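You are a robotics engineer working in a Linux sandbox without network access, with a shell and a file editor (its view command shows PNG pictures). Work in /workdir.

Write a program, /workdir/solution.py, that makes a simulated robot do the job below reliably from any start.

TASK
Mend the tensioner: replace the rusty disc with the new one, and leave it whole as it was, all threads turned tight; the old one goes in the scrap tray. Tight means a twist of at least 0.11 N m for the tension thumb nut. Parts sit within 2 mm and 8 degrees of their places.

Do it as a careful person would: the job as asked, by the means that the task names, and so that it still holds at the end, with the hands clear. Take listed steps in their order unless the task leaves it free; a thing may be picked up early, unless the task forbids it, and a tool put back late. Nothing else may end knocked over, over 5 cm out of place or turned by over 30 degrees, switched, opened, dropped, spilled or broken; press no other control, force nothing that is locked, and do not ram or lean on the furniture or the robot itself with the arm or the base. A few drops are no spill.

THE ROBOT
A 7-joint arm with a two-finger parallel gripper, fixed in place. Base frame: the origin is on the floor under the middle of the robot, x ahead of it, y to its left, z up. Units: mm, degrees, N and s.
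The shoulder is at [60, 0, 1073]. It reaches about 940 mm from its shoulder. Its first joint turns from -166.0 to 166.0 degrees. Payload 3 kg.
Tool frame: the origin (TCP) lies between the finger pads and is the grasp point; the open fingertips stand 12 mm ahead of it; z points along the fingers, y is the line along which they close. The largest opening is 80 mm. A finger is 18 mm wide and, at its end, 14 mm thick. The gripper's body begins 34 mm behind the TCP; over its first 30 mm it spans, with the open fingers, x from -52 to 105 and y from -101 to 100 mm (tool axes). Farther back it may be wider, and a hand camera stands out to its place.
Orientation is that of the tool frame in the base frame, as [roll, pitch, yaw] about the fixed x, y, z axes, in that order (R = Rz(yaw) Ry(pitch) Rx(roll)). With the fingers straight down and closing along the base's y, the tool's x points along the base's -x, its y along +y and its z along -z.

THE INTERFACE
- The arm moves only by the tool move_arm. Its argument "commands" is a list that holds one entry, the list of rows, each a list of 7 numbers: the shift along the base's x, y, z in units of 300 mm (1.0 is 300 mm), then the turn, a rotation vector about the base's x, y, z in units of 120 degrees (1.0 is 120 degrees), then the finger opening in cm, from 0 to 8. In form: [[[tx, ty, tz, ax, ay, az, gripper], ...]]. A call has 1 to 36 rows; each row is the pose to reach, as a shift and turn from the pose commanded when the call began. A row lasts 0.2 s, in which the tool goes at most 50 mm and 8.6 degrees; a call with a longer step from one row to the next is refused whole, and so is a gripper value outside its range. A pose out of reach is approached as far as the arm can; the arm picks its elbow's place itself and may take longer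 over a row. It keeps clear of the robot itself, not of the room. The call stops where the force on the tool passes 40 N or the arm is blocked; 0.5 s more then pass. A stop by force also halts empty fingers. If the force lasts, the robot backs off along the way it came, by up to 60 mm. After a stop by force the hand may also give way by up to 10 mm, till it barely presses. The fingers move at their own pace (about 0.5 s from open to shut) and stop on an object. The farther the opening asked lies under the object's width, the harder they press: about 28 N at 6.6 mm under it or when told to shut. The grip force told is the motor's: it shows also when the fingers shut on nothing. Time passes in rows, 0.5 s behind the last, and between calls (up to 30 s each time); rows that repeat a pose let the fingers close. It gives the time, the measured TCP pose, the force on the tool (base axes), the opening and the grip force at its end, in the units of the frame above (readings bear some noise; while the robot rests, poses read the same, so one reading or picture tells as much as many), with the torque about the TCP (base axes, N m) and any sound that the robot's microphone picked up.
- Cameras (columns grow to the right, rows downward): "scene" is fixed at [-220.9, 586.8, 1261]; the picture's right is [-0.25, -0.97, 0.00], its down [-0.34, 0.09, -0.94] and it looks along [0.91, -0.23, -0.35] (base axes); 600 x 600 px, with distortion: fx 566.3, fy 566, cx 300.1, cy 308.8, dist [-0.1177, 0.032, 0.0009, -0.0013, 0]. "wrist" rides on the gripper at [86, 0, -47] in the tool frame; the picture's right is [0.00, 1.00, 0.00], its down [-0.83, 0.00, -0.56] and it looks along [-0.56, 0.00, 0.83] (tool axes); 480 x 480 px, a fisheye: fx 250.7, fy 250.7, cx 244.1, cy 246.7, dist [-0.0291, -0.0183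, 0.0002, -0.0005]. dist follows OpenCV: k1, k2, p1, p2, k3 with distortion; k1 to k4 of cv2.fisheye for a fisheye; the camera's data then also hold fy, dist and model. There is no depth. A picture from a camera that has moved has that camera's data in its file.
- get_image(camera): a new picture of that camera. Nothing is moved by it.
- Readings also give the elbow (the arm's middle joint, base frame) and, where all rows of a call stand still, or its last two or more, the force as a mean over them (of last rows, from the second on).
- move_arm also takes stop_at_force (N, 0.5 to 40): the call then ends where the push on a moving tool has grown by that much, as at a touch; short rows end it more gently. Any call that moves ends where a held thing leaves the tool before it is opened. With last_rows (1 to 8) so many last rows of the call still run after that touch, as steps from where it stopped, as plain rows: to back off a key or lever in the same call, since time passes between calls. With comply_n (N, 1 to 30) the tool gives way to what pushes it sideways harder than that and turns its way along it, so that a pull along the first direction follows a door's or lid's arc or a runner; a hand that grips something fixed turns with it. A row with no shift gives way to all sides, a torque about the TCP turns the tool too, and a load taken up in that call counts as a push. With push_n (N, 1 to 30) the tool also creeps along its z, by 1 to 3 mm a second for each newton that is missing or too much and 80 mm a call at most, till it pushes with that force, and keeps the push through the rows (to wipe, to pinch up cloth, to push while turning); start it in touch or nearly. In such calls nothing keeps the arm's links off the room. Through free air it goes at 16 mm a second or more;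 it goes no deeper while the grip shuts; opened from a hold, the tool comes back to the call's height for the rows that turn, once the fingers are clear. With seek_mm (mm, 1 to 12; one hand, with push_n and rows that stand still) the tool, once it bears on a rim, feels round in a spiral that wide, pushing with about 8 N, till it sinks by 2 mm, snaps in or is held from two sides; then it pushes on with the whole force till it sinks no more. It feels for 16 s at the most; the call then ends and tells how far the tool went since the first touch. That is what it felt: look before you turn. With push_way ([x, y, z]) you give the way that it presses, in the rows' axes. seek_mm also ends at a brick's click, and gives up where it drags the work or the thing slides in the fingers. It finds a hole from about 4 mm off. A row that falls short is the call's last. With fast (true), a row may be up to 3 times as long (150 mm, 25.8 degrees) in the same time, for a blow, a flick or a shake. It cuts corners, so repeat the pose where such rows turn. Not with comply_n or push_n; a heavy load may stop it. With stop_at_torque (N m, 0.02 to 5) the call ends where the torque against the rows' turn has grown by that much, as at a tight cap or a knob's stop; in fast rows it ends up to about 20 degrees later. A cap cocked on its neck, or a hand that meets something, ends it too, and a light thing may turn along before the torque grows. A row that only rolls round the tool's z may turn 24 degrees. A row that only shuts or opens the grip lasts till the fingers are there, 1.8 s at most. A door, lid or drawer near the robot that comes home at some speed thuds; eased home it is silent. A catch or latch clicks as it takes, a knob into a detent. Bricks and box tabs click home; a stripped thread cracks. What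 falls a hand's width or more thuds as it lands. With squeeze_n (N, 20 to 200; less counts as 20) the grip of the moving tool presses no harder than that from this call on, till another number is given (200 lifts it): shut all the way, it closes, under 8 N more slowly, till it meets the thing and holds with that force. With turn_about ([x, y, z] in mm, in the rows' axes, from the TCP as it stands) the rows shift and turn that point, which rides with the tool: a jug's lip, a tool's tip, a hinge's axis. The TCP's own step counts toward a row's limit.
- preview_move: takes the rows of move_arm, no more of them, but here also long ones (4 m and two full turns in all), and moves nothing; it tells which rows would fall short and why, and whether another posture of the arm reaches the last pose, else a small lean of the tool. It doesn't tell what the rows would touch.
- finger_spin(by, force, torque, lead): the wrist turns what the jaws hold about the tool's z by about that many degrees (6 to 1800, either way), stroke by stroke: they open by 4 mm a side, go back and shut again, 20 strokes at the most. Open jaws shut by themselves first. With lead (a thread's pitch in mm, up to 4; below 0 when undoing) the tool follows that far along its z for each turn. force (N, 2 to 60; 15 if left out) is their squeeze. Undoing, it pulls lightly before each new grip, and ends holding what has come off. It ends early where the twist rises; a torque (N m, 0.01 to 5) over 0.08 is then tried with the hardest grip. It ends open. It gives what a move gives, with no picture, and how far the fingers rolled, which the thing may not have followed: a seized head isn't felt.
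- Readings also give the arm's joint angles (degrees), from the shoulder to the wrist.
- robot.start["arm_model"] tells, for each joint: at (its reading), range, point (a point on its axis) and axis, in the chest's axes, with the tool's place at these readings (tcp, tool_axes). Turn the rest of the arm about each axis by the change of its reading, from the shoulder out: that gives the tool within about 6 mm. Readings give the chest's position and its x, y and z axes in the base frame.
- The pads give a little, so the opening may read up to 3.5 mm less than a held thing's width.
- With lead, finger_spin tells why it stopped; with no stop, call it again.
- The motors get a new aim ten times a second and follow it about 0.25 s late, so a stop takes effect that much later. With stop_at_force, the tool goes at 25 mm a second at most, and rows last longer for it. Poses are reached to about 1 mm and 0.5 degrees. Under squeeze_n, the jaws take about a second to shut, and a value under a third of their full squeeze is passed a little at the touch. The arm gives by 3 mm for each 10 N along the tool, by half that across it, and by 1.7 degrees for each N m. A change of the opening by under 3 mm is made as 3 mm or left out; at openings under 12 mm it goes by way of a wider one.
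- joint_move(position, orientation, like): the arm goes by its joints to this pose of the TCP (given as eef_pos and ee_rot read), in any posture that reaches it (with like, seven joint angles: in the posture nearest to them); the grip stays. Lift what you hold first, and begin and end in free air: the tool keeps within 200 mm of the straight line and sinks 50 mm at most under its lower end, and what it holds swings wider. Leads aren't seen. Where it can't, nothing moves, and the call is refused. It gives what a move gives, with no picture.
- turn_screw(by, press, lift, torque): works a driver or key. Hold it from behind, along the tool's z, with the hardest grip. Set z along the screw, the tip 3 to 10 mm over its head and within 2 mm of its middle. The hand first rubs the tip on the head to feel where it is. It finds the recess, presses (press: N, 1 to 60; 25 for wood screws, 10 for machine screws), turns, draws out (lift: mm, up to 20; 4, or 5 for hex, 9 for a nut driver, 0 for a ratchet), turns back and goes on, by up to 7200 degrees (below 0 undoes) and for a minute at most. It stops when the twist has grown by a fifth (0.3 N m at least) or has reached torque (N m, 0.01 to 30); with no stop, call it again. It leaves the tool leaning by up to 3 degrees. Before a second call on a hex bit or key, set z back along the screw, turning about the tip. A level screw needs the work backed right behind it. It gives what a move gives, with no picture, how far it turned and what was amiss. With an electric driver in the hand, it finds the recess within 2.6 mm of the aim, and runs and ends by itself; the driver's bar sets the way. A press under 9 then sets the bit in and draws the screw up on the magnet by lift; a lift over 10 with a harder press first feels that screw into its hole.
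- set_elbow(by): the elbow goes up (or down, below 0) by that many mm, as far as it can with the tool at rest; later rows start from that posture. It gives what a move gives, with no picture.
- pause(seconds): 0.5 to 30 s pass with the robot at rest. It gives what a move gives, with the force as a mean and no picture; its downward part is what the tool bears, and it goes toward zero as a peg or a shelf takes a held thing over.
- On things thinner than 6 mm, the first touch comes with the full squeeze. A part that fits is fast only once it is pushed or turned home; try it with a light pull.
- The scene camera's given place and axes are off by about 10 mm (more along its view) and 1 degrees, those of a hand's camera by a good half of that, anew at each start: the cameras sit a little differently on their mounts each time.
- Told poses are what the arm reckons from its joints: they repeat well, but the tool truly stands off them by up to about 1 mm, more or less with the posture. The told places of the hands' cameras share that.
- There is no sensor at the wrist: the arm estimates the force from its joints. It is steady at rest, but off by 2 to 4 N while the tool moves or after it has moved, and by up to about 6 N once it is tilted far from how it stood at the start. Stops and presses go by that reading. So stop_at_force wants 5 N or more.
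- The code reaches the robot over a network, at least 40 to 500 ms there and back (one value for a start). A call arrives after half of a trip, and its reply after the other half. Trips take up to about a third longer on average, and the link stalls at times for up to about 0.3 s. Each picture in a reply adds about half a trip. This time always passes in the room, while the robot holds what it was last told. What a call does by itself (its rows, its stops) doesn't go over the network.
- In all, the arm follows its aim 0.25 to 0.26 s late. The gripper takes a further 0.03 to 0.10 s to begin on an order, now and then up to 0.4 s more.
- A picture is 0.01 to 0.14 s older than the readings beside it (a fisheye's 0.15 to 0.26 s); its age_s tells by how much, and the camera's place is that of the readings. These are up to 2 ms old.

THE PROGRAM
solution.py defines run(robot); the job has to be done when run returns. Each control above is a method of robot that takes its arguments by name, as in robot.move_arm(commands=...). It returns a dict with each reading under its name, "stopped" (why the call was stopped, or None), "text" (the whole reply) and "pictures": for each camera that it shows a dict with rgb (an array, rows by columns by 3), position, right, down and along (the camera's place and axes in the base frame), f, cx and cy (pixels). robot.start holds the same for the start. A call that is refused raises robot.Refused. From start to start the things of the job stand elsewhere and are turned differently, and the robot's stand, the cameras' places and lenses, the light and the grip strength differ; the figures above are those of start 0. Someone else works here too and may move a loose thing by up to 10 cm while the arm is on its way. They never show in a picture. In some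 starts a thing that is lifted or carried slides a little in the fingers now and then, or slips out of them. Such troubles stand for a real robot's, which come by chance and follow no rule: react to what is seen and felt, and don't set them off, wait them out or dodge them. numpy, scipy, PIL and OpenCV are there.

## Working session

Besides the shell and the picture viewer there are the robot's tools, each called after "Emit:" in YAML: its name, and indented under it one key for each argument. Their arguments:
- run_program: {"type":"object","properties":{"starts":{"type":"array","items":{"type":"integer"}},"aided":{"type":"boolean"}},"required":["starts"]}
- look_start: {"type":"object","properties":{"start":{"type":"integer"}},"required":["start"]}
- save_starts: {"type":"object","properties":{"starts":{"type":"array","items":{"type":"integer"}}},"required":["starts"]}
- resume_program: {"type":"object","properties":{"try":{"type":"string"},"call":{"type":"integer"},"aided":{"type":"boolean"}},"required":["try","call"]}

Start 0 reads:
clock: 0.0
eef_pos: [340.9, 190.3, 1173.6]
ee_rot: [180.0, 0.1, -179.9]
wrist_force: [0.0, -0.1, 0.0]
ft_torque: [0.0, -0.01, 0.0]
gripper_width: 80.0
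finger_force: 0.0
joint angles: [29.4, -40.4, 3.6, 140.5, 2.3, 79.7, 31.6]
elbow: [-66.0, -65.0, 1367.1]
chest position: [-0.1, 0.0, 1072.8]
chest axes: [[1.0, 0.0, 0.0], [0.0, 1.0, 0.0], [0.0, 0.0, 1.0]]
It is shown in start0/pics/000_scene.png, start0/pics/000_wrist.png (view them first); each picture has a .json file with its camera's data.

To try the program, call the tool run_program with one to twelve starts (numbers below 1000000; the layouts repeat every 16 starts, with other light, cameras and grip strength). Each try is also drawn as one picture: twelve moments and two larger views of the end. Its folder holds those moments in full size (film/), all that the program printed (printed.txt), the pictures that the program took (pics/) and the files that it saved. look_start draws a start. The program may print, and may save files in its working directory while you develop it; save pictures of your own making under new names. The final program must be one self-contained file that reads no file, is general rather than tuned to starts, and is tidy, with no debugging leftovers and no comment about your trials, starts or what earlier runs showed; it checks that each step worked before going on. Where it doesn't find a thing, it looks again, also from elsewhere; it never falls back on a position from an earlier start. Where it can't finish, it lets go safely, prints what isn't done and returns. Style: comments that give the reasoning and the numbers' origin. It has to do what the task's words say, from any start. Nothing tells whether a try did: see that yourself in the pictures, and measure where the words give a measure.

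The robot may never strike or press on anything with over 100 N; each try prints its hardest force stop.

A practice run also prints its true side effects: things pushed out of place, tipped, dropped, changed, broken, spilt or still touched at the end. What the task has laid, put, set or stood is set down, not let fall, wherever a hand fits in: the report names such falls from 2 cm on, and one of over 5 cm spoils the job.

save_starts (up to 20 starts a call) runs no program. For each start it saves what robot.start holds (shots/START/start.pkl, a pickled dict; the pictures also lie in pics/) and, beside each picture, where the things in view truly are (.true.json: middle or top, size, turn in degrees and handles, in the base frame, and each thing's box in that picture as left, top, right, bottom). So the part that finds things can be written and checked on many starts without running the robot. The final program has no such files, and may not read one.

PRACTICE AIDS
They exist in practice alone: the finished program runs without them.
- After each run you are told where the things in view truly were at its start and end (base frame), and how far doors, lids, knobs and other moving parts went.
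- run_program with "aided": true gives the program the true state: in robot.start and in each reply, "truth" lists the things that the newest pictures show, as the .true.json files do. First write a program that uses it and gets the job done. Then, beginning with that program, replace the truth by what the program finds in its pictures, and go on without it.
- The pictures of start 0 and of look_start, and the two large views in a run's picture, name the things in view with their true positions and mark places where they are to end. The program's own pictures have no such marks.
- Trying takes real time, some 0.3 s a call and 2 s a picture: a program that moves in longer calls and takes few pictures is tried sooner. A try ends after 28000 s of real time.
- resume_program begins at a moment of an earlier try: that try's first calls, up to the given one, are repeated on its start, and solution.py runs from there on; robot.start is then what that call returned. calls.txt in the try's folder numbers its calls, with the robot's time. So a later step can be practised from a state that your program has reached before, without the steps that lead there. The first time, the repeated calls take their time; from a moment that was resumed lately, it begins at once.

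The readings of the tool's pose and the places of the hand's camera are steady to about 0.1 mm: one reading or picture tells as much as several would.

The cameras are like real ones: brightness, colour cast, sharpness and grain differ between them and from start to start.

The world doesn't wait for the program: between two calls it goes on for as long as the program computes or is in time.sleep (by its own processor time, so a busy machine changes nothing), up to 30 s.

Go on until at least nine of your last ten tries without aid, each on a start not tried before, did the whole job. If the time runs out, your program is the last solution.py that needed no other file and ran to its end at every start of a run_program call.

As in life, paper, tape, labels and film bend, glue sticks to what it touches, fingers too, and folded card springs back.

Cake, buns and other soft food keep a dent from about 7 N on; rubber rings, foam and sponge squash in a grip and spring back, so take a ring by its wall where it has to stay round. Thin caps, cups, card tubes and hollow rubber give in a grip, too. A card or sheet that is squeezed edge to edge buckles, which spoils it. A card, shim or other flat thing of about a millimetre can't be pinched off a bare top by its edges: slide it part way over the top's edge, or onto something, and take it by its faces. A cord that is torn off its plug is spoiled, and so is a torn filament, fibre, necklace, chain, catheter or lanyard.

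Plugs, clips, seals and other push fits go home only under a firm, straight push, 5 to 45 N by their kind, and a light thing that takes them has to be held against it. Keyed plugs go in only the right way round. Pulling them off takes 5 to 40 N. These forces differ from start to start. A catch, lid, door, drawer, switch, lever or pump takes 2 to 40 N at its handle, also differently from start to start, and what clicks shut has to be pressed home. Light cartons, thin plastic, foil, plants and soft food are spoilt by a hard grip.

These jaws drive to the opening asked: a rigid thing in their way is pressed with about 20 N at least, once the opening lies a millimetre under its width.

```bash
cd /workdir; ls -laR . | head -50; cat start0/pics/*.json; nproc; python3 -V; pip list 2>/dev/null
```

```text
.:
total 16
drwxr-xr-x  4 agent agent 4096 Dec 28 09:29 .
drwxr-xr-x 22 root  root  4096 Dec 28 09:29 ..
drwxr-xr-x  2 agent agent 4096 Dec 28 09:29 pics
drwxr-xr-x  3 agent agent 4096 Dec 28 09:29 start0

./pics:
total 8
drwxr-xr-x 2 agent agent 4096 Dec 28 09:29 .
drwxr-xr-x 4 agent agent 4096 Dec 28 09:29 ..

./start0:
total 12
drwxr-xr-x 3 agent agent 4096 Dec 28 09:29 .
drwxr-xr-x 4 agent agent 4096 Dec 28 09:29 ..
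drwxr-xr-x 2 agent agent 4096 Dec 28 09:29 pics

./start0/pics:
total 856
drwxr-xr-x 2 agent agent   4096 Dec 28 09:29 .
drwxr-xr-x 3 agent agent   4096 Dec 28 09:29 ..
-rw-r--r-- 1 agent agent    274 Jan  1  1970 000_scene.json
-rw-r--r-- 1 agent agent 553354 Jan  1  1970 000_scene.png
-rw-r--r-- 1 agent agent    272 Jan  1  1970 000_wrist.json
-rw-r--r-- 1 agent agent 300474 Jan  1  1970 000_wrist.png
{"position": [-220.9, 586.8, 1261.0], "right": [-0.2457, -0.9693, 0.0], "down": [-0.3416, 0.0866, -0.9359], "along": [0.9072, -0.23, -0.3524], "f": 566.3, "cx": 300.1, "cy": 308.8, "fy": 566.0, "dist": [-0.1177, 0.032, 0.0009, -0.0013, 0], "model": "radial", "age_s": 0.038}{"position": [254.2, 190.2, 1220.9], "right": [-0.0004, 1.0, 0.0011], "down": [0.8262, -0.0002, 0.5635], "along": [0.5635, 0.0011, -0.8262], "f": 250.7, "cx": 244.1, "cy": 246.7, "fy": 250.7, "dist": [-0.0291, -0.0183, 0.0002, -0.0005], "model": "fisheye", "age_s": 0.193}2
Python 3.13.15
```

View /workdir/start0/pics/000_scene.png

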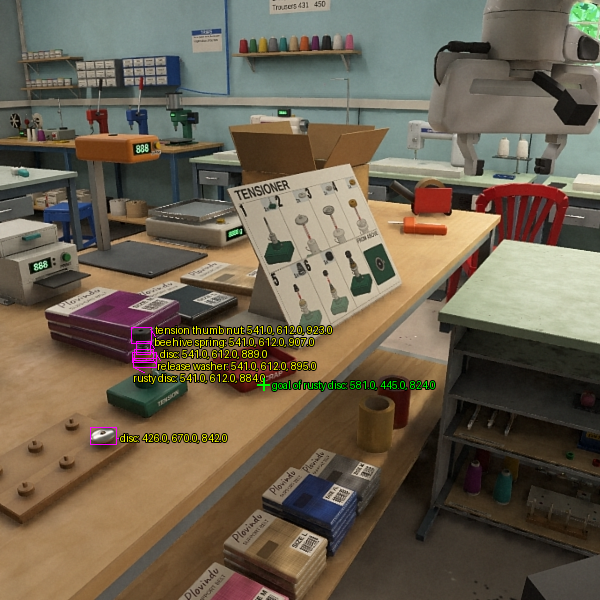

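View /workdir/start0/pics/000_wrist.png

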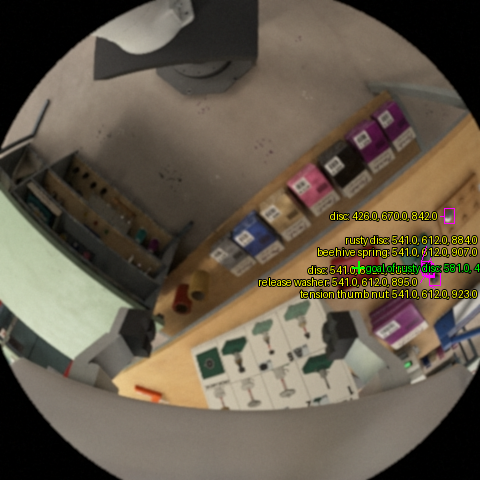

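Emit:
save_starts:
  starts: [0,1,2,3,4,5,6,7,8,9,10,11,12,13,14,15]

```text
shots/0: start.pkl, pics/000_scene.true.json, pics/000_wrist.true.json
shots/1: start.pkl, pics/000_scene.true.json, pics/000_wrist.true.json
shots/2: start.pkl, pics/000_scene.true.json, pics/000_wrist.true.json
shots/3: start.pkl, pics/000_scene.true.json, pics/000_wrist.true.json
shots/4: start.pkl, pics/000_scene.true.json, pics/000_wrist.true.json
shots/5: start.pkl, pics/000_scene.true.json, pics/000_wrist.true.json
shots/6: start.pkl, pics/000_scene.true.json, pics/000_wrist.true.json
shots/7: start.pkl, pics/000_scene.true.json, pics/000_wrist.true.json
shots/8: start.pkl, pics/000_scene.true.json, pics/000_wrist.true.json
shots/9: start.pkl, pics/000_scene.true.json, pics/000_wrist.true.json
shots/10: start.pkl, pics/000_scene.true.json, pics/000_wrist.true.json
shots/11: start.pkl, pics/000_scene.true.json, pics/000_wrist.true.json
shots/12: start.pkl, pics/000_scene.true.json, pics/000_wrist.true.json
shots/13: start.pkl, pics/000_scene.true.json, pics/000_wrist.true.json
shots/14: start.pkl, pics/000_scene.true.json, pics/000_wrist.true.json
shots/15: start.pkl, pics/000_scene.true.json, pics/000_wrist.true.json
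```

```bash
cd /workdir; mkdir -p tools view; python3 -c "
import pickle,json
import numpy as np,cv2
for s in range(16):
    d=pickle.load(open(f'shots/{s}/start.pkl','rb'))
    t=json.load(open(f'shots/{s}/pics/000_scene.true.json'))
    print(s,d['eef_pos'],d['ee_rot'],d['chest position'],d['pictures']['scene']['position'],d['pictures']['scene']['f'],d['pictures']['wrist']['f'],d['pictures']['wrist']['model'])
    for th in t['things']:
        print('   ',th['name'],th.get('centre',th.get('top')),th['size'],th['yaw'],th.get('tilt'),th.get('foot_top_z'),th.get('box'))
for k in range(4):
    ims=[cv2.imread(f'shots/{s}/pics/000_scene.png') for s in range(4*k,4*k+4)]
    cv2.imwrite(f'view/scenes{k}.png',np.vstack([np.hstack(ims[:2]),np.hstack(ims[2:])]))
"
```

```text
0 [340.9, 190.3, 1173.6] [180.0, 0.1, -179.9] [-0.1, 0.0, 1072.8] [-220.9  586.8 1261. ] 566.3 250.7 fisheye
    disc [426.0, 670.0, 842.0] [30.0, 32.0, 5.0] -45.0 180 [840.0, 845.0] [90, 427, 116, 444]
    disc [541.0, 612.0, 889.0] [30.0, 32.0, 5.0] -45.0 0 [887.0, 892.0] [132, 352, 156, 362]
    release washer [541.0, 612.0, 895.0] [23.0, 23.0, 6.0] -45.0 0 [892.0, 898.0] [134, 349, 153, 360]
    beehive spring [541.0, 612.0, 907.0] [19.0, 19.0, 18.0] -45.0 0 [898.0, 916.0] [136, 341, 150, 354]
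    tension thumb nut [541.0, 612.0, 923.0] [25.0, 26.0, 15.0] -45.0 0 [916.0, 931.0] [131, 327, 151, 343]
    rusty disc [541.0, 612.0, 884.0] [30.0, 32.0, 5.0] -45.0 180 [882.0, 887.0] [133, 358, 156, 367]
    scrap tray [581.0, 445.0, 824.0] [104.0, 84.0] -65.0 None None None
1 [456.7, 120.6, 1180.2] [179.9, 0.0, -180.0] [-0.1, 0.1, 1073.0] [ 616.8 -473.9 1546.1] 652.1 250.7 fisheye
    disc [532.0, 564.0, 842.0] [30.0, 32.0, 5.0] -45.0 180 [840.0, 845.0] [94, 298, 112, 309]
    disc [647.0, 506.0, 889.0] [30.0, 32.0, 5.0] -45.0 0 [887.0, 892.0] [156, 285, 174, 295]
    release washer [647.0, 506.0, 895.0] [23.0, 23.0, 6.0] -45.0 0 [892.0, 898.0] [157, 284, 171, 292]
    beehive spring [647.0, 506.0, 907.0] [19.0, 19.0, 18.0] -45.0 0 [898.0, 916.0] [158, 279, 170, 289]
    tension thumb nut [647.0, 506.0, 923.0] [25.0, 26.0, 15.0] -45.0 0 [916.0, 931.0] [155, 267, 170, 280]
    rusty disc [647.0, 506.0, 884.0] [30.0, 32.0, 5.0] -45.0 180 [882.0, 887.0] [156, 291, 174, 298]
    scrap tray [716.0, 359.0, 824.0] [104.0, 84.0] -50.0 None None None
2 [415.6, 117.8, 1144.8] [179.9, 0.1, 179.9] [-0.0, -0.0, 1073.0] [ 541.8 1170.  1205.3] 588.8 250.7 fisheye
    disc [320.0, 564.0, 842.0] [30.0, 32.0, 5.0] -45.0 180 [840.0, 845.0] [476, 464, 505, 482]
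    disc [435.0, 506.0, 889.0] [30.0, 32.0, 5.0] -45.0 0 [887.0, 892.0] [376, 408, 402, 420]
    release washer [435.0, 506.0, 895.0] [23.0, 23.0, 6.0] -45.0 0 [892.0, 898.0] [379, 404, 399, 417]
    beehive spring [435.0, 506.0, 907.0] [19.0, 19.0, 18.0] -45.0 0 [898.0, 916.0] [381, 396, 398, 411]
    tension thumb nut [435.0, 506.0, 923.0] [25.0, 26.0, 15.0] -45.0 0 [916.0, 931.0] [379, 379, 402, 398]
    rusty disc [435.0, 506.0, 884.0] [30.0, 32.0, 5.0] -45.0 180 [882.0, 887.0] [375, 416, 402, 425]
    scrap tray [510.0, 372.0, 824.0] [104.0, 84.0] -54.0 None None None
    scrap tray [510.0, 372.0, 832.0] [110.0, 90.0, 25.0] -54.0 0 [820.0, 845.0] [279, 383, 370, 438]
    tensioner leaflet [772.0, 137.0, 953.0] [420.0, 193.0, 265.0] -44.0 0 [820.0, 1085.0] [80, 209, 295, 404]
3 [153.0, 468.2, 1169.5] [180.0, 0.0, -180.0] [-0.1, 0.1, 1073.0] [1712.5   31.5 1778.6] 719.4 250.7 fisheye
    disc [426.0, 528.0, 842.0] [30.0, 32.0, 5.0] -45.0 180 [840.0, 845.0] [318, 260, 329, 270]
    disc [541.0, 470.0, 889.0] [30.0, 32.0, 5.0] -45.0 0 [887.0, 892.0] [308, 277, 323, 285]
    release washer [541.0, 470.0, 895.0] [23.0, 23.0, 6.0] -45.0 0 [892.0, 898.0] [309, 275, 321, 283]
    beehive spring [541.0, 470.0, 907.0] [19.0, 19.0, 18.0] -45.0 0 [898.0, 916.0] [310, 272, 320, 279]
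    tension thumb nut [541.0, 470.0, 923.0] [25.0, 26.0, 15.0] -45.0 0 [916.0, 931.0] [309, 261, 322, 272]
    rusty disc [541.0, 470.0, 884.0] [30.0, 32.0, 5.0] -45.0 180 [882.0, 887.0] [308, 282, 323, 287]
    scrap tray [689.0, 361.0, 824.0] [104.0, 84.0] -41.0 None None None
    pegboard [407.0, 590.0, 833.0] [176.0, 116.0, 26.0] -45.0 0 [820.0, 846.0] [305, 235, 380, 289]
4 [337.0, 395.8, 1137.1] [-180.0, 0.0, -180.0] [-0.1, 0.2, 1073.1] [ 740.8 1139.3 1350.4] 546.0 250.7 fisheye
    disc [462.0, 564.0, 842.0] [30.0, 32.0, 5.0] -45.0 180 [840.0, 845.0] [443, 427, 466, 444]
    disc [576.0, 506.0, 889.0] [30.0, 32.0, 5.0] -45.0 0 [887.0, 892.0] [360, 384, 382, 397]
    release washer [576.0, 506.0, 895.0] [23.0, 23.0, 6.0] -45.0 0 [892.0, 898.0] [362, 382, 380, 393]
    beehive spring [576.0, 506.0, 907.0] [19.0, 19.0, 18.0] -45.0 0 [898.0, 916.0] [364, 377, 378, 389]
    tension thumb nut [576.0, 506.0, 923.0] [25.0, 26.0, 15.0] -45.0 0 [916.0, 931.0] [362, 361, 382, 378]
    rusty disc [576.0, 506.0, 884.0] [30.0, 32.0, 5.0] -45.0 180 [882.0, 887.0] [360, 390, 382, 400]
    scrap tray [685.0, 406.0, 824.0] [104.0, 84.0] -71.0 None None None
    tensioner block [576.0, 506.0, 874.0] [90.0, 80.0, 108.0] -45.0 0 [820.0, 927.0] [329, 379, 407, 451]
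    pegboard [442.0, 626.0, 833.0] [176.0, 116.0, 26.0] -45.0 0 [820.0, 846.0] [404, 421, 560, 536]
5 [458.8, 241.3, 1096.7] [-180.0, 0.0, -180.0] [0.0, -0.1, 1073.0] [ 770.3 1146.8 1339.1] 550.5 250.7 fisheye
    disc [426.0, 599.0, 842.0] [30.0, 32.0, 5.0] -45.0 180 [840.0, 845.0] [471, 427, 495, 444]
    disc [541.0, 541.0, 889.0] [30.0, 32.0, 5.0] -45.0 0 [887.0, 892.0] [382, 384, 406, 397]
    release washer [541.0, 541.0, 895.0] [23.0, 23.0, 6.0] -45.0 0 [892.0, 898.0] [385, 381, 404, 395]
    beehive spring [541.0, 541.0, 907.0] [19.0, 19.0, 18.0] -45.0 0 [898.0, 916.0] [387, 377, 403, 389]
    tension thumb nut [541.0, 541.0, 923.0] [25.0, 26.0, 15.0] -45.0 0 [916.0, 931.0] [386, 361, 406, 378]
    rusty disc [541.0, 541.0, 884.0] [30.0, 32.0, 5.0] -45.0 180 [882.0, 887.0] [382, 391, 405, 402]
    scrap tray [605.0, 372.0, 824.0] [104.0, 84.0] -66.0 None None None
    scrap tray [605.0, 372.0, 832.0] [110.0, 90.0, 25.0] -66.0 0 [820.0, 845.0] [288, 339, 365, 393]
    tensioner block [541.0, 541.0, 874.0] [90.0, 80.0, 108.0] -45.0 0 [820.0, 927.0] [351, 379, 432, 455]
    tensioner leaflet [840.0, 174.0, 953.0] [420.0, 193.0, 265.0] -48.0 0 [820.0, 1085.0] [83, 181, 303, 385]
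6 [341.6, 345.0, 1094.7] [179.9, 0.1, 180.0] [-0.1, 0.3, 1073.1] [1426.3  358.8 1300.2] 551.0 250.7 fisheye
    disc [320.0, 634.0, 842.0] [30.0, 32.0, 5.0] -45.0 180 [840.0, 845.0] [388, 299, 402, 306]
    disc [435.0, 576.0, 889.0] [30.0, 32.0, 5.0] -45.0 0 [887.0, 892.0] [371, 300, 388, 306]
    release washer [435.0, 576.0, 895.0] [23.0, 23.0, 6.0] -45.0 0 [892.0, 898.0] [373, 297, 386, 304]
    beehive spring [435.0, 576.0, 907.0] [19.0, 19.0, 18.0] -45.0 0 [898.0, 916.0] [375, 291, 385, 301]
    tension thumb nut [435.0, 576.0, 923.0] [25.0, 26.0, 15.0] -45.0 0 [916.0, 931.0] [374, 280, 387, 292]
    rusty disc [435.0, 576.0, 884.0] [30.0, 32.0, 5.0] -45.0 180 [882.0, 887.0] [371, 303, 388, 310]
    scrap tray [579.0, 464.0, 824.0] [104.0, 84.0] -24.0 None None None
    tensioner block [435.0, 576.0, 874.0] [90.0, 80.0, 108.0] -45.0 0 [820.0, 927.0] [349, 292, 407, 347]
    scrap tray [579.0, 464.0, 832.0] [110.0, 90.0, 25.0] -24.0 0 [820.0, 845.0] [296, 343, 363, 391]
    pegboard [301.0, 697.0, 833.0] [176.0, 116.0, 26.0] -45.0 0 [820.0, 846.0] [384, 286, 461, 327]
7 [381.2, 352.0, 1115.2] [-180.0, 0.0, 180.0] [0.1, 0.1, 1073.0] [1393.9  339.8 1467.9] 585.1 250.7 fisheye
    disc [391.0, 634.0, 842.0] [30.0, 32.0, 5.0] -45.0 180 [840.0, 845.0] [362, 237, 377, 246]
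    disc [506.0, 576.0, 889.0] [30.0, 32.0, 5.0] -45.0 0 [887.0, 892.0] [347, 250, 364, 259]
    release washer [506.0, 576.0, 895.0] [23.0, 23.0, 6.0] -45.0 0 [892.0, 898.0] [349, 247, 363, 256]
    beehive spring [506.0, 576.0, 907.0] [19.0, 19.0, 18.0] -45.0 0 [898.0, 916.0] [350, 243, 362, 253]
    tension thumb nut [506.0, 576.0, 923.0] [25.0, 26.0, 15.0] -45.0 0 [916.0, 931.0] [349, 231, 364, 244]
    rusty disc [506.0, 576.0, 884.0] [30.0, 32.0, 5.0] -45.0 180 [882.0, 887.0] [347, 255, 364, 262]
    scrap tray [584.0, 469.0, 824.0] [104.0, 84.0] -71.0 None None None
    scrap tray [584.0, 469.0, 832.0] [110.0, 90.0, 25.0] -71.0 0 [820.0, 845.0] [267, 284, 342, 337]
    tensioner block [506.0, 576.0, 874.0] [90.0, 80.0, 108.0] -45.0 0 [820.0, 927.0] [324, 244, 384, 301]
    pegboard [371.0, 696.0, 833.0] [176.0, 116.0, 26.0] -45.0 0 [820.0, 846.0] [360, 215, 438, 270]
8 [14.5, 534.8, 1168.3] [180.0, 0.0, -180.0] [-0.1, -0.1, 1072.9] [ 866.1 -794.4 1431. ] 726.8 250.7 fisheye
    disc [391.0, 705.0, 842.0] [30.0, 32.0, 5.0] -45.0 180 [840.0, 845.0] [282, 314, 296, 320]
    disc [506.0, 647.0, 889.0] [30.0, 32.0, 5.0] -45.0 0 [887.0, 892.0] [323, 309, 338, 314]
    release washer [506.0, 647.0, 895.0] [23.0, 23.0, 6.0] -45.0 0 [892.0, 898.0] [325, 306, 336, 312]
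    beehive spring [506.0, 647.0, 907.0] [19.0, 19.0, 18.0] -45.0 0 [898.0, 916.0] [326, 301, 336, 309]
    tension thumb nut [506.0, 647.0, 923.0] [25.0, 26.0, 15.0] -45.0 0 [916.0, 931.0] [325, 292, 337, 301]
    rusty disc [506.0, 647.0, 884.0] [30.0, 32.0, 5.0] -45.0 180 [882.0, 887.0] [323, 312, 338, 317]
    scrap tray [566.0, 525.0, 824.0] [104.0, 84.0] -47.0 None None None
9 [354.5, 250.0, 1108.6] [-180.0, 0.0, -180.0] [0.0, 0.1, 1072.9] [ 626.6 1077.8 1278.8] 596.6 250.7 fisheye
    disc [391.0, 493.0, 842.0] [30.0, 32.0, 5.0] -45.0 180 [840.0, 845.0] [478, 439, 505, 456]
    disc [506.0, 435.0, 889.0] [30.0, 32.0, 5.0] -45.0 0 [887.0, 892.0] [381, 383, 406, 397]
    release washer [506.0, 435.0, 895.0] [23.0, 23.0, 6.0] -45.0 0 [892.0, 898.0] [384, 381, 404, 394]
    beehive spring [506.0, 435.0, 907.0] [19.0, 19.0, 18.0] -45.0 0 [898.0, 916.0] [385, 374, 402, 388]
    tension thumb nut [506.0, 435.0, 923.0] [25.0, 26.0, 15.0] -45.0 0 [916.0, 931.0] [384, 356, 406, 375]
    rusty disc [506.0, 435.0, 884.0] [30.0, 32.0, 5.0] -45.0 180 [882.0, 887.0] [380, 391, 406, 402]
    scrap tray [528.0, 256.0, 824.0] [104.0, 84.0] -33.0 None None None
    scrap tray [528.0, 256.0, 832.0] [110.0, 90.0, 25.0] -33.0 0 [820.0, 845.0] [316, 338, 402, 390]
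    tensioner block [506.0, 435.0, 874.0] [90.0, 80.0, 108.0] -45.0 0 [820.0, 927.0] [346, 374, 437, 461]
    pegboard [371.0, 555.0, 833.0] [176.0, 116.0, 26.0] -45.0 0 [820.0, 846.0] [428, 432, 619, 565]
10 [411.5, -10.0, 1184.4] [179.7, -0.1, -179.6] [0.1, 0.1, 1072.9] [1385.7  222.8 1461.9] 544.4 250.7 fisheye
    disc [462.0, 493.0, 842.0] [30.0, 32.0, 5.0] -45.0 180 [840.0, 845.0] [355, 287, 369, 295]
    disc [576.0, 435.0, 889.0] [30.0, 32.0, 5.0] -45.0 0 [887.0, 892.0] [339, 301, 357, 310]
    release washer [576.0, 435.0, 895.0] [23.0, 23.0, 6.0] -45.0 0 [892.0, 898.0] [341, 299, 355, 308]
    beehive spring [576.0, 435.0, 907.0] [19.0, 19.0, 18.0] -45.0 0 [898.0, 916.0] [343, 295, 354, 304]
    tension thumb nut [576.0, 435.0, 923.0] [25.0, 26.0, 15.0] -45.0 0 [916.0, 931.0] [342, 283, 356, 295]
    rusty disc [576.0, 435.0, 884.0] [30.0, 32.0, 5.0] -45.0 180 [882.0, 887.0] [339, 306, 356, 313]
    scrap tray [494.0, 363.0, 824.0] [104.0, 84.0] -132.0 None None None
11 [14.9, 397.8, 1095.8] [180.0, 0.0, 180.0] [-0.1, -0.1, 1072.8] [1483.9  356.1 1284.7] 607.1 250.7 fisheye
    disc [356.0, 670.0, 842.0] [30.0, 32.0, 5.0] -45.0 180 [840.0, 845.0] [377, 280, 390, 287]
    disc [470.0, 612.0, 889.0] [30.0, 32.0, 5.0] -45.0 0 [887.0, 892.0] [359, 279, 377, 286]
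    release washer [470.0, 612.0, 895.0] [23.0, 23.0, 6.0] -45.0 0 [892.0, 898.0] [361, 277, 375, 284]
    beehive spring [470.0, 612.0, 907.0] [19.0, 19.0, 18.0] -45.0 0 [898.0, 916.0] [363, 270, 374, 281]
    tension thumb nut [470.0, 612.0, 923.0] [25.0, 26.0, 15.0] -45.0 0 [916.0, 931.0] [362, 259, 377, 271]
    rusty disc [470.0, 612.0, 884.0] [30.0, 32.0, 5.0] -45.0 180 [882.0, 887.0] [359, 284, 377, 290]
    scrap tray [555.0, 500.0, 824.0] [104.0, 84.0] -25.0 None None None
12 [191.5, 411.1, 1157.4] [-180.0, 0.0, 180.0] [0.1, 0.2, 1073.1] [ 976.9 -498.4 1182.4] 726.8 250.7 fisheye
    disc [462.0, 634.0, 842.0] [30.0, 32.0, 5.0] -45.0 180 [840.0, 845.0] [295, 301, 314, 308]
    disc [576.0, 576.0, 889.0] [30.0, 32.0, 5.0] -45.0 0 [887.0, 892.0] [344, 290, 364, 296]
    release washer [576.0, 576.0, 895.0] [23.0, 23.0, 6.0] -45.0 0 [892.0, 898.0] [346, 286, 362, 293]
    beehive spring [576.0, 576.0, 907.0] [19.0, 19.0, 18.0] -45.0 0 [898.0, 916.0] [348, 278, 361, 289]
    tension thumb nut [576.0, 576.0, 923.0] [25.0, 26.0, 15.0] -45.0 0 [916.0, 931.0] [346, 266, 363, 278]
    rusty disc [576.0, 576.0, 884.0] [30.0, 32.0, 5.0] -45.0 180 [882.0, 887.0] [344, 294, 364, 299]
    scrap tray [637.0, 429.0, 824.0] [104.0, 84.0] -35.0 None None None
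13 [499.3, 139.6, 1181.3] [-179.9, 0.0, -179.9] [0.0, 0.0, 1073.1] [ 565.7 1289.  1263.2] 609.3 250.7 fisheye
    disc [391.0, 705.0, 842.0] [30.0, 32.0, 5.0] -45.0 180 [840.0, 845.0] [465, 461, 493, 480]
    disc [506.0, 647.0, 889.0] [30.0, 32.0, 5.0] -45.0 0 [887.0, 892.0] [365, 403, 392, 416]
    release washer [506.0, 647.0, 895.0] [23.0, 23.0, 6.0] -45.0 0 [892.0, 898.0] [369, 399, 390, 412]
    beehive spring [506.0, 647.0, 907.0] [19.0, 19.0, 18.0] -45.0 0 [898.0, 916.0] [371, 391, 388, 406]
    tension thumb nut [506.0, 647.0, 923.0] [25.0, 26.0, 15.0] -45.0 0 [916.0, 931.0] [369, 374, 391, 393]
    rusty disc [506.0, 647.0, 884.0] [30.0, 32.0, 5.0] -45.0 180 [882.0, 887.0] [365, 410, 392, 421]
    scrap tray [599.0, 473.0, 824.0] [104.0, 84.0] -50.0 None None None
14 [403.6, 285.7, 1115.7] [180.0, 0.0, -180.0] [0.2, -0.2, 1073.1] [1563.1  161.8 1307.4] 624.1 250.7 fisheye
    disc [497.0, 528.0, 842.0] [30.0, 32.0, 5.0] -45.0 180 [840.0, 845.0] [352, 269, 364, 277]
    disc [612.0, 470.0, 889.0] [30.0, 32.0, 5.0] -45.0 0 [887.0, 892.0] [336, 271, 354, 279]
    release washer [612.0, 470.0, 895.0] [23.0, 23.0, 6.0] -45.0 0 [892.0, 898.0] [338, 269, 352, 277]
    beehive spring [612.0, 470.0, 907.0] [19.0, 19.0, 18.0] -45.0 0 [898.0, 916.0] [339, 262, 352, 272]
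    tension thumb nut [612.0, 470.0, 923.0] [25.0, 26.0, 15.0] -45.0 0 [916.0, 931.0] [338, 250, 353, 263]
    rusty disc [612.0, 470.0, 884.0] [30.0, 32.0, 5.0] -45.0 180 [882.0, 887.0] [336, 277, 354, 283]
    scrap tray [740.0, 379.0, 824.0] [104.0, 84.0] -45.0 None None None
    tensioner block [612.0, 470.0, 874.0] [90.0, 80.0, 108.0] -45.0 0 [820.0, 927.0] [313, 263, 375, 324]
    pegboard [477.0, 590.0, 833.0] [176.0, 116.0, 26.0] -45.0 0 [820.0, 846.0] [336, 252, 424, 298]
15 [91.3, 367.5, 1154.4] [-180.0, 0.0, -180.0] [0.1, -0.0, 1073.0] [1569.1  187.9 1252.6] 657.2 250.7 fisheye
    disc [426.0, 599.0, 842.0] [30.0, 32.0, 5.0] -45.0 180 [840.0, 845.0] [366, 290, 377, 297]
    disc [541.0, 541.0, 889.0] [30.0, 32.0, 5.0] -45.0 0 [887.0, 892.0] [350, 288, 368, 294]
    release washer [541.0, 541.0, 895.0] [23.0, 23.0, 6.0] -45.0 0 [892.0, 898.0] [352, 285, 366, 291]
    beehive spring [541.0, 541.0, 907.0] [19.0, 19.0, 18.0] -45.0 0 [898.0, 916.0] [353, 277, 366, 288]
    tension thumb nut [541.0, 541.0, 923.0] [25.0, 26.0, 15.0] -45.0 0 [916.0, 931.0] [352, 266, 368, 277]
    rusty disc [541.0, 541.0, 884.0] [30.0, 32.0, 5.0] -45.0 180 [882.0, 887.0] [350, 292, 368, 298]
    scrap tray [569.0, 376.0, 824.0] [104.0, 84.0] -29.0 None None None
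```

View /workdir/view/scenes0.png

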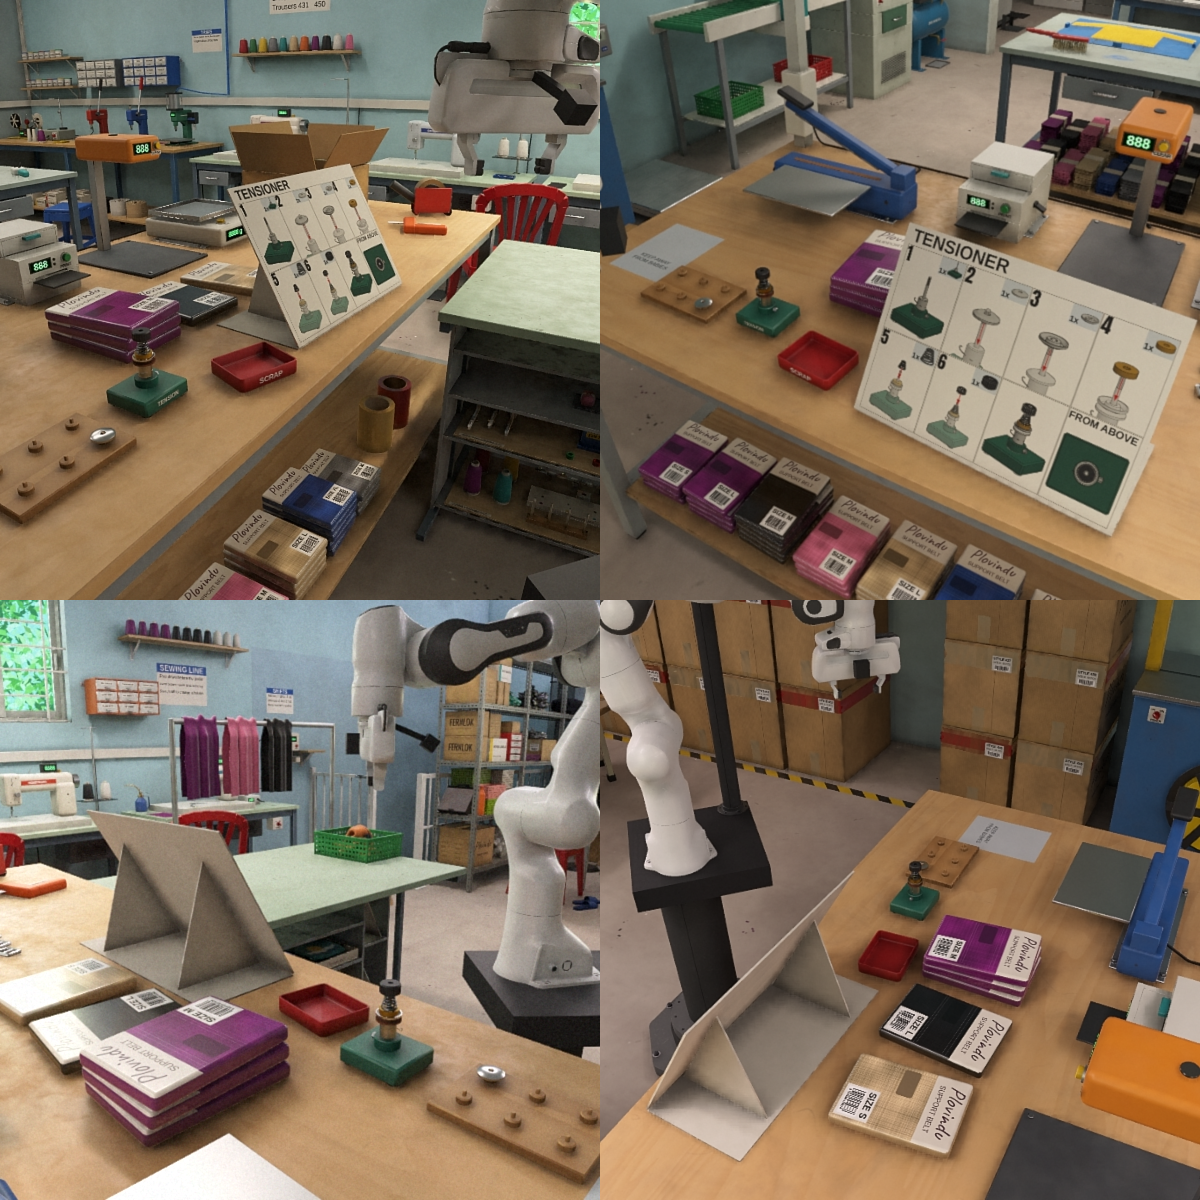

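View /workdir/view/scenes1.png

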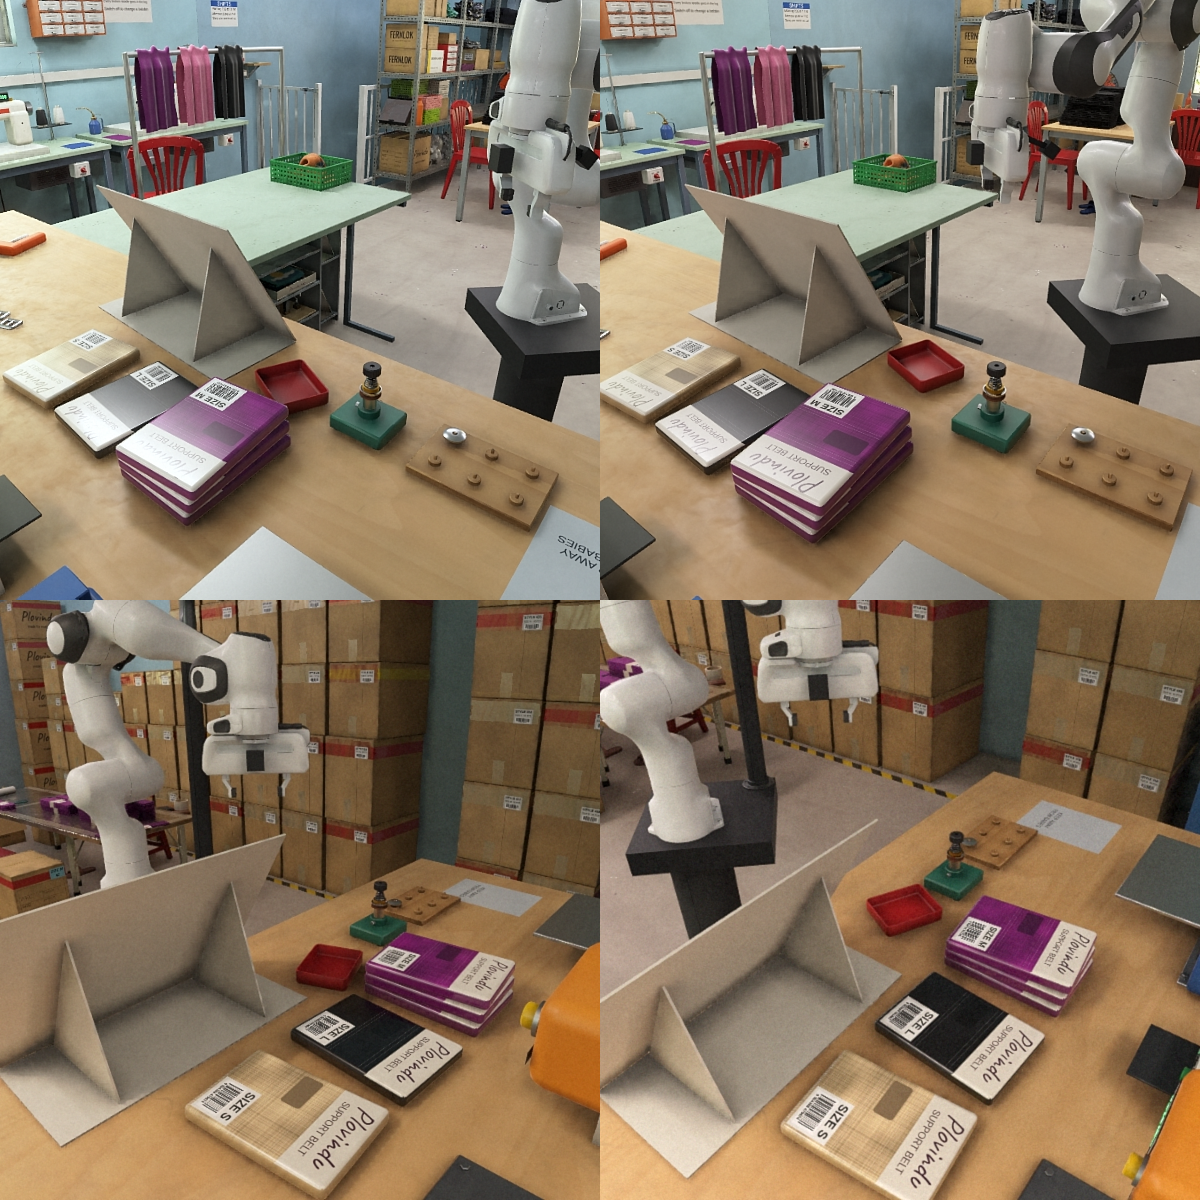

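View /workdir/view/scenes2.png

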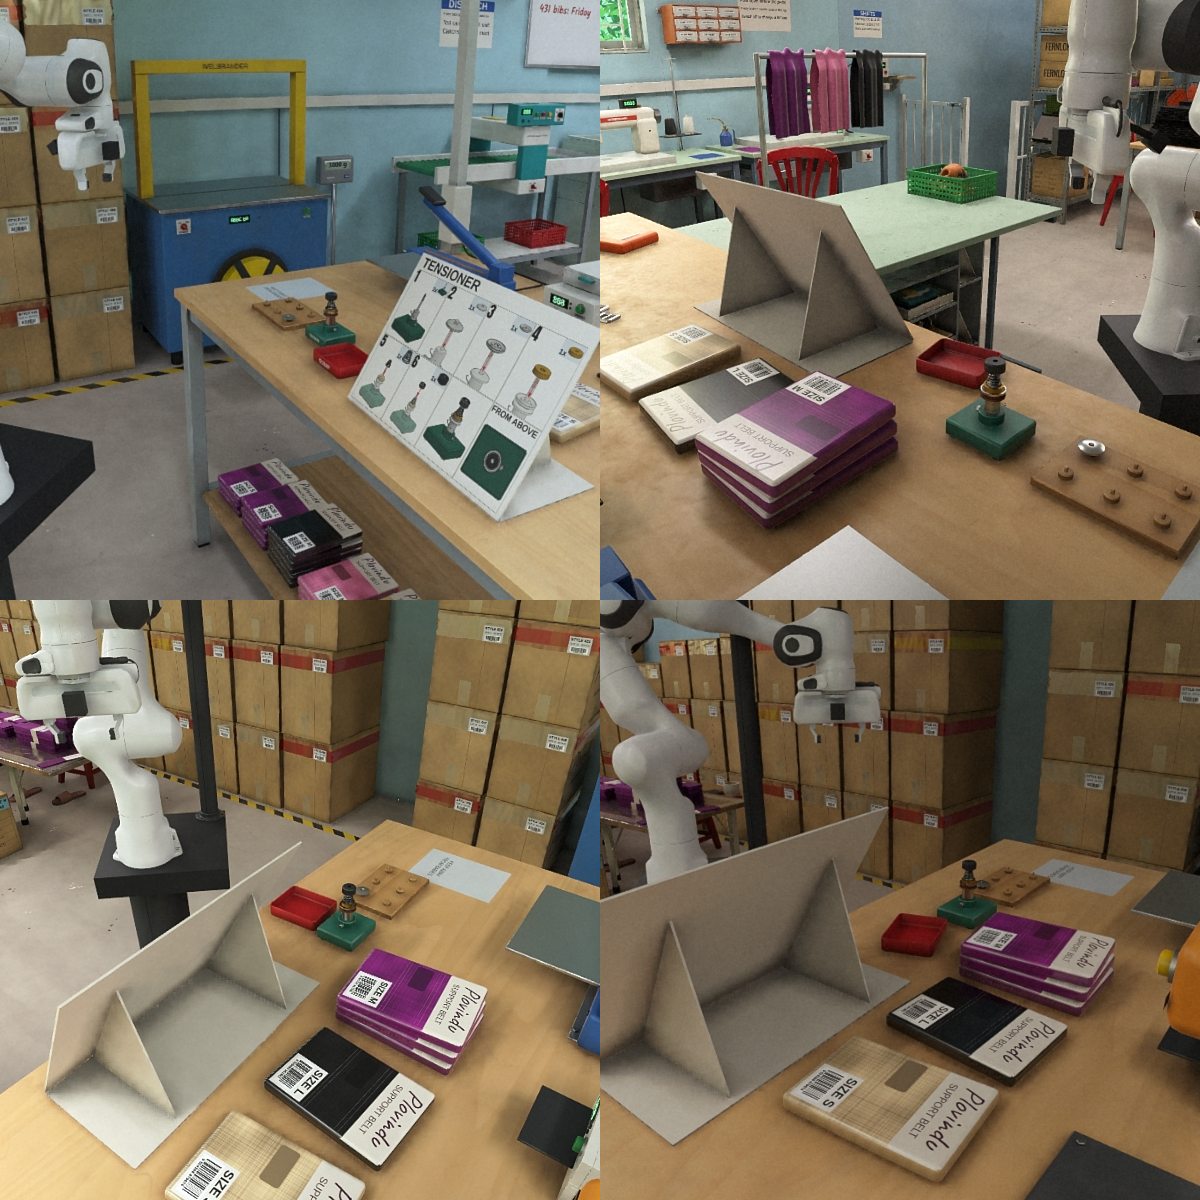

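View /workdir/view/scenes3.png

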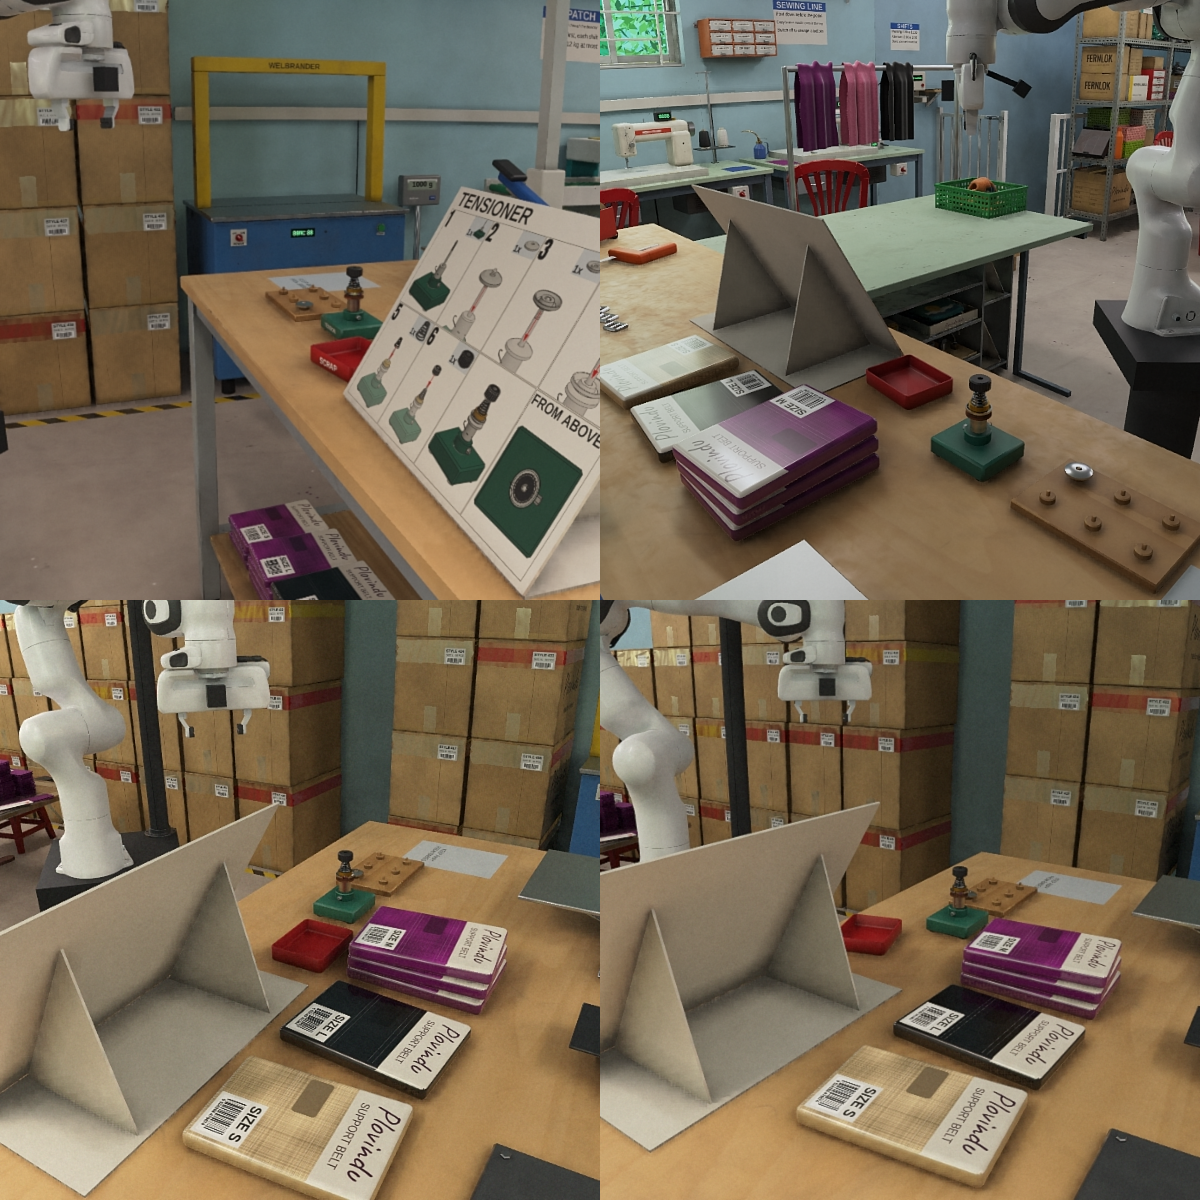

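```bash
cd /workdir; cat > tools/base.py <<'EOF'
import numpy as np, cv2, pickle, time
from scipy.spatial.transform import Rotation as Rot

def rot_of(r): return Rot.from_euler('xyz', r['ee_rot'], degrees=True)
def down(yaw, pitch=0.0):
    return Rot.from_euler('z', yaw, degrees=True) * Rot.from_euler('x', 180, degrees=True) * Rot.from_euler('y', pitch, degrees=True)

class Arm:
    def __init__(s, robot):
        s.robot = robot; s.r = robot.start; s.grip = s.r['gripper_width']; s.n = 0
    @property
    def pos(s): return np.array(s.r['eef_pos'], float)
    @property
    def rot(s): return rot_of(s.r)
    def show(s, tag=''):
        r = s.r
        print(tag, 't', r['clock'], 'pos', r['eef_pos'], 'rot', r['ee_rot'], 'F', r['wrist_force'], 'T', r['ft_torque'], 'w', r['gripper_width'], r['finger_force'], 'stop', r['stopped'], 'q', r['joint angles'])
    def go(s, pos=None, rot=None, grip=None, step=40., astep=7., hold=1, **kw):
        if grip is not None: s.grip = grip
        d = np.zeros(3) if pos is None else np.array(pos, float) - s.pos
        rv = np.zeros(3) if rot is None else np.degrees((rot * s.rot.inv()).as_rotvec())
        n = int(max(1, np.ceil(np.linalg.norm(d) / step), np.ceil(np.linalg.norm(rv) / astep)))
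        k = int(np.ceil(n / 33))
        for j in range(k):
            m = int(np.ceil(n / k))
            rows = [[*(d / k * i / m / 300), *(rv / k * i / m / 120), s.grip / 10] for i in range(1, m + 1)]
            rows += [rows[-1]] * hold
            s.r = s.robot.move_arm(commands=[[[float(v) for v in r] for r in rows]], **kw)
            if s.r['stopped']: break
        return s.r
    def snap(s, name, cam='wrist'):
        r = s.robot.get_image(camera=cam)
        p = r['pictures'][cam]
        d = dict(p); d['eef_pos'] = s.r['eef_pos']; d['ee_rot'] = s.r['ee_rot']; d['truth'] = r.get('truth'); d['width'] = s.r['gripper_width']
        pickle.dump(d, open(f'{name}.pkl', 'wb'))
        return d
EOF
cat > tools/exp1.py <<'EOF'
def run(robot):
    a = Arm(robot)
    print(robot.start['truth'])
    print([m for m in dir(robot) if not m.startswith('_')])
    T = np.array([541., 612., 0]) 
    for t in robot.start['truth'] if isinstance(robot.start['truth'], list) else []:
        if t['name'] == 'tension thumb nut': T = np.array([*t['centre'][:2], 0])
    u = np.array([1, -1, 0]) / 2 ** .5; v = np.array([1, 1, 0]) / 2 ** .5; z = np.array([0, 0, 1.])
    t0 = time.time()
    r = a.go(T + z * 1120 - 30 * v, down(225)); a.show(); print(r['text'], list(r.keys()), list(r['pictures'].keys()), time.time() - t0)
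    a.snap('a0')
    a.go(T + z * 1000, down(225)); a.show(); a.snap('a1')
    a.go(T + z * 950, down(225)); a.show(); a.snap('a2')
    a.go(T + z * 923, down(225)); a.show(); a.snap('a3')
    a.go(T + z * 905, down(225)); a.show(); a.snap('a4')
    a.go(T + z * 886, down(225)); a.show(); a.snap('a5')
    a.go(T + z * 886 + v * 25, down(225)); a.show(); a.snap('a6')
    a.go(T + z * 886, down(225)); a.show()
    a.go(T + z * 1000, down(225)); a.show()
    P = T - u * 180 - v * 10
    a.go(P + z * 1000, down(225)); a.show(); a.snap('b0')
    a.go(P + z * 920, down(225)); a.show(); a.snap('b1')
    a.go(P + z * 870, down(225)); a.show(); a.snap('b2')
    D = np.array([T[0] - 115, T[1] + 58, 0])
    a.go(D + z * 870, down(225)); a.show(); a.snap('b3')
    a.go(D + z * 870 + v * 35, down(225)); a.show(); a.snap('b4')
    a.go(D + z * 1150, down(225)); a.show()
    L = T + u * 470 - v * 170 + z * 1130
    a.go(T + u * 200 - v * 200 + z * 1200, down(225)); a.show()
    a.go(L + z * 70, down(225)); a.show(); a.snap('c0')
    a.go(L - v * 20 - z * 60, down(225, 10)); a.show(); a.snap('c1')
EOF
cat tools/base.py tools/exp1.py > solution.py
```

```text
(no output)
```

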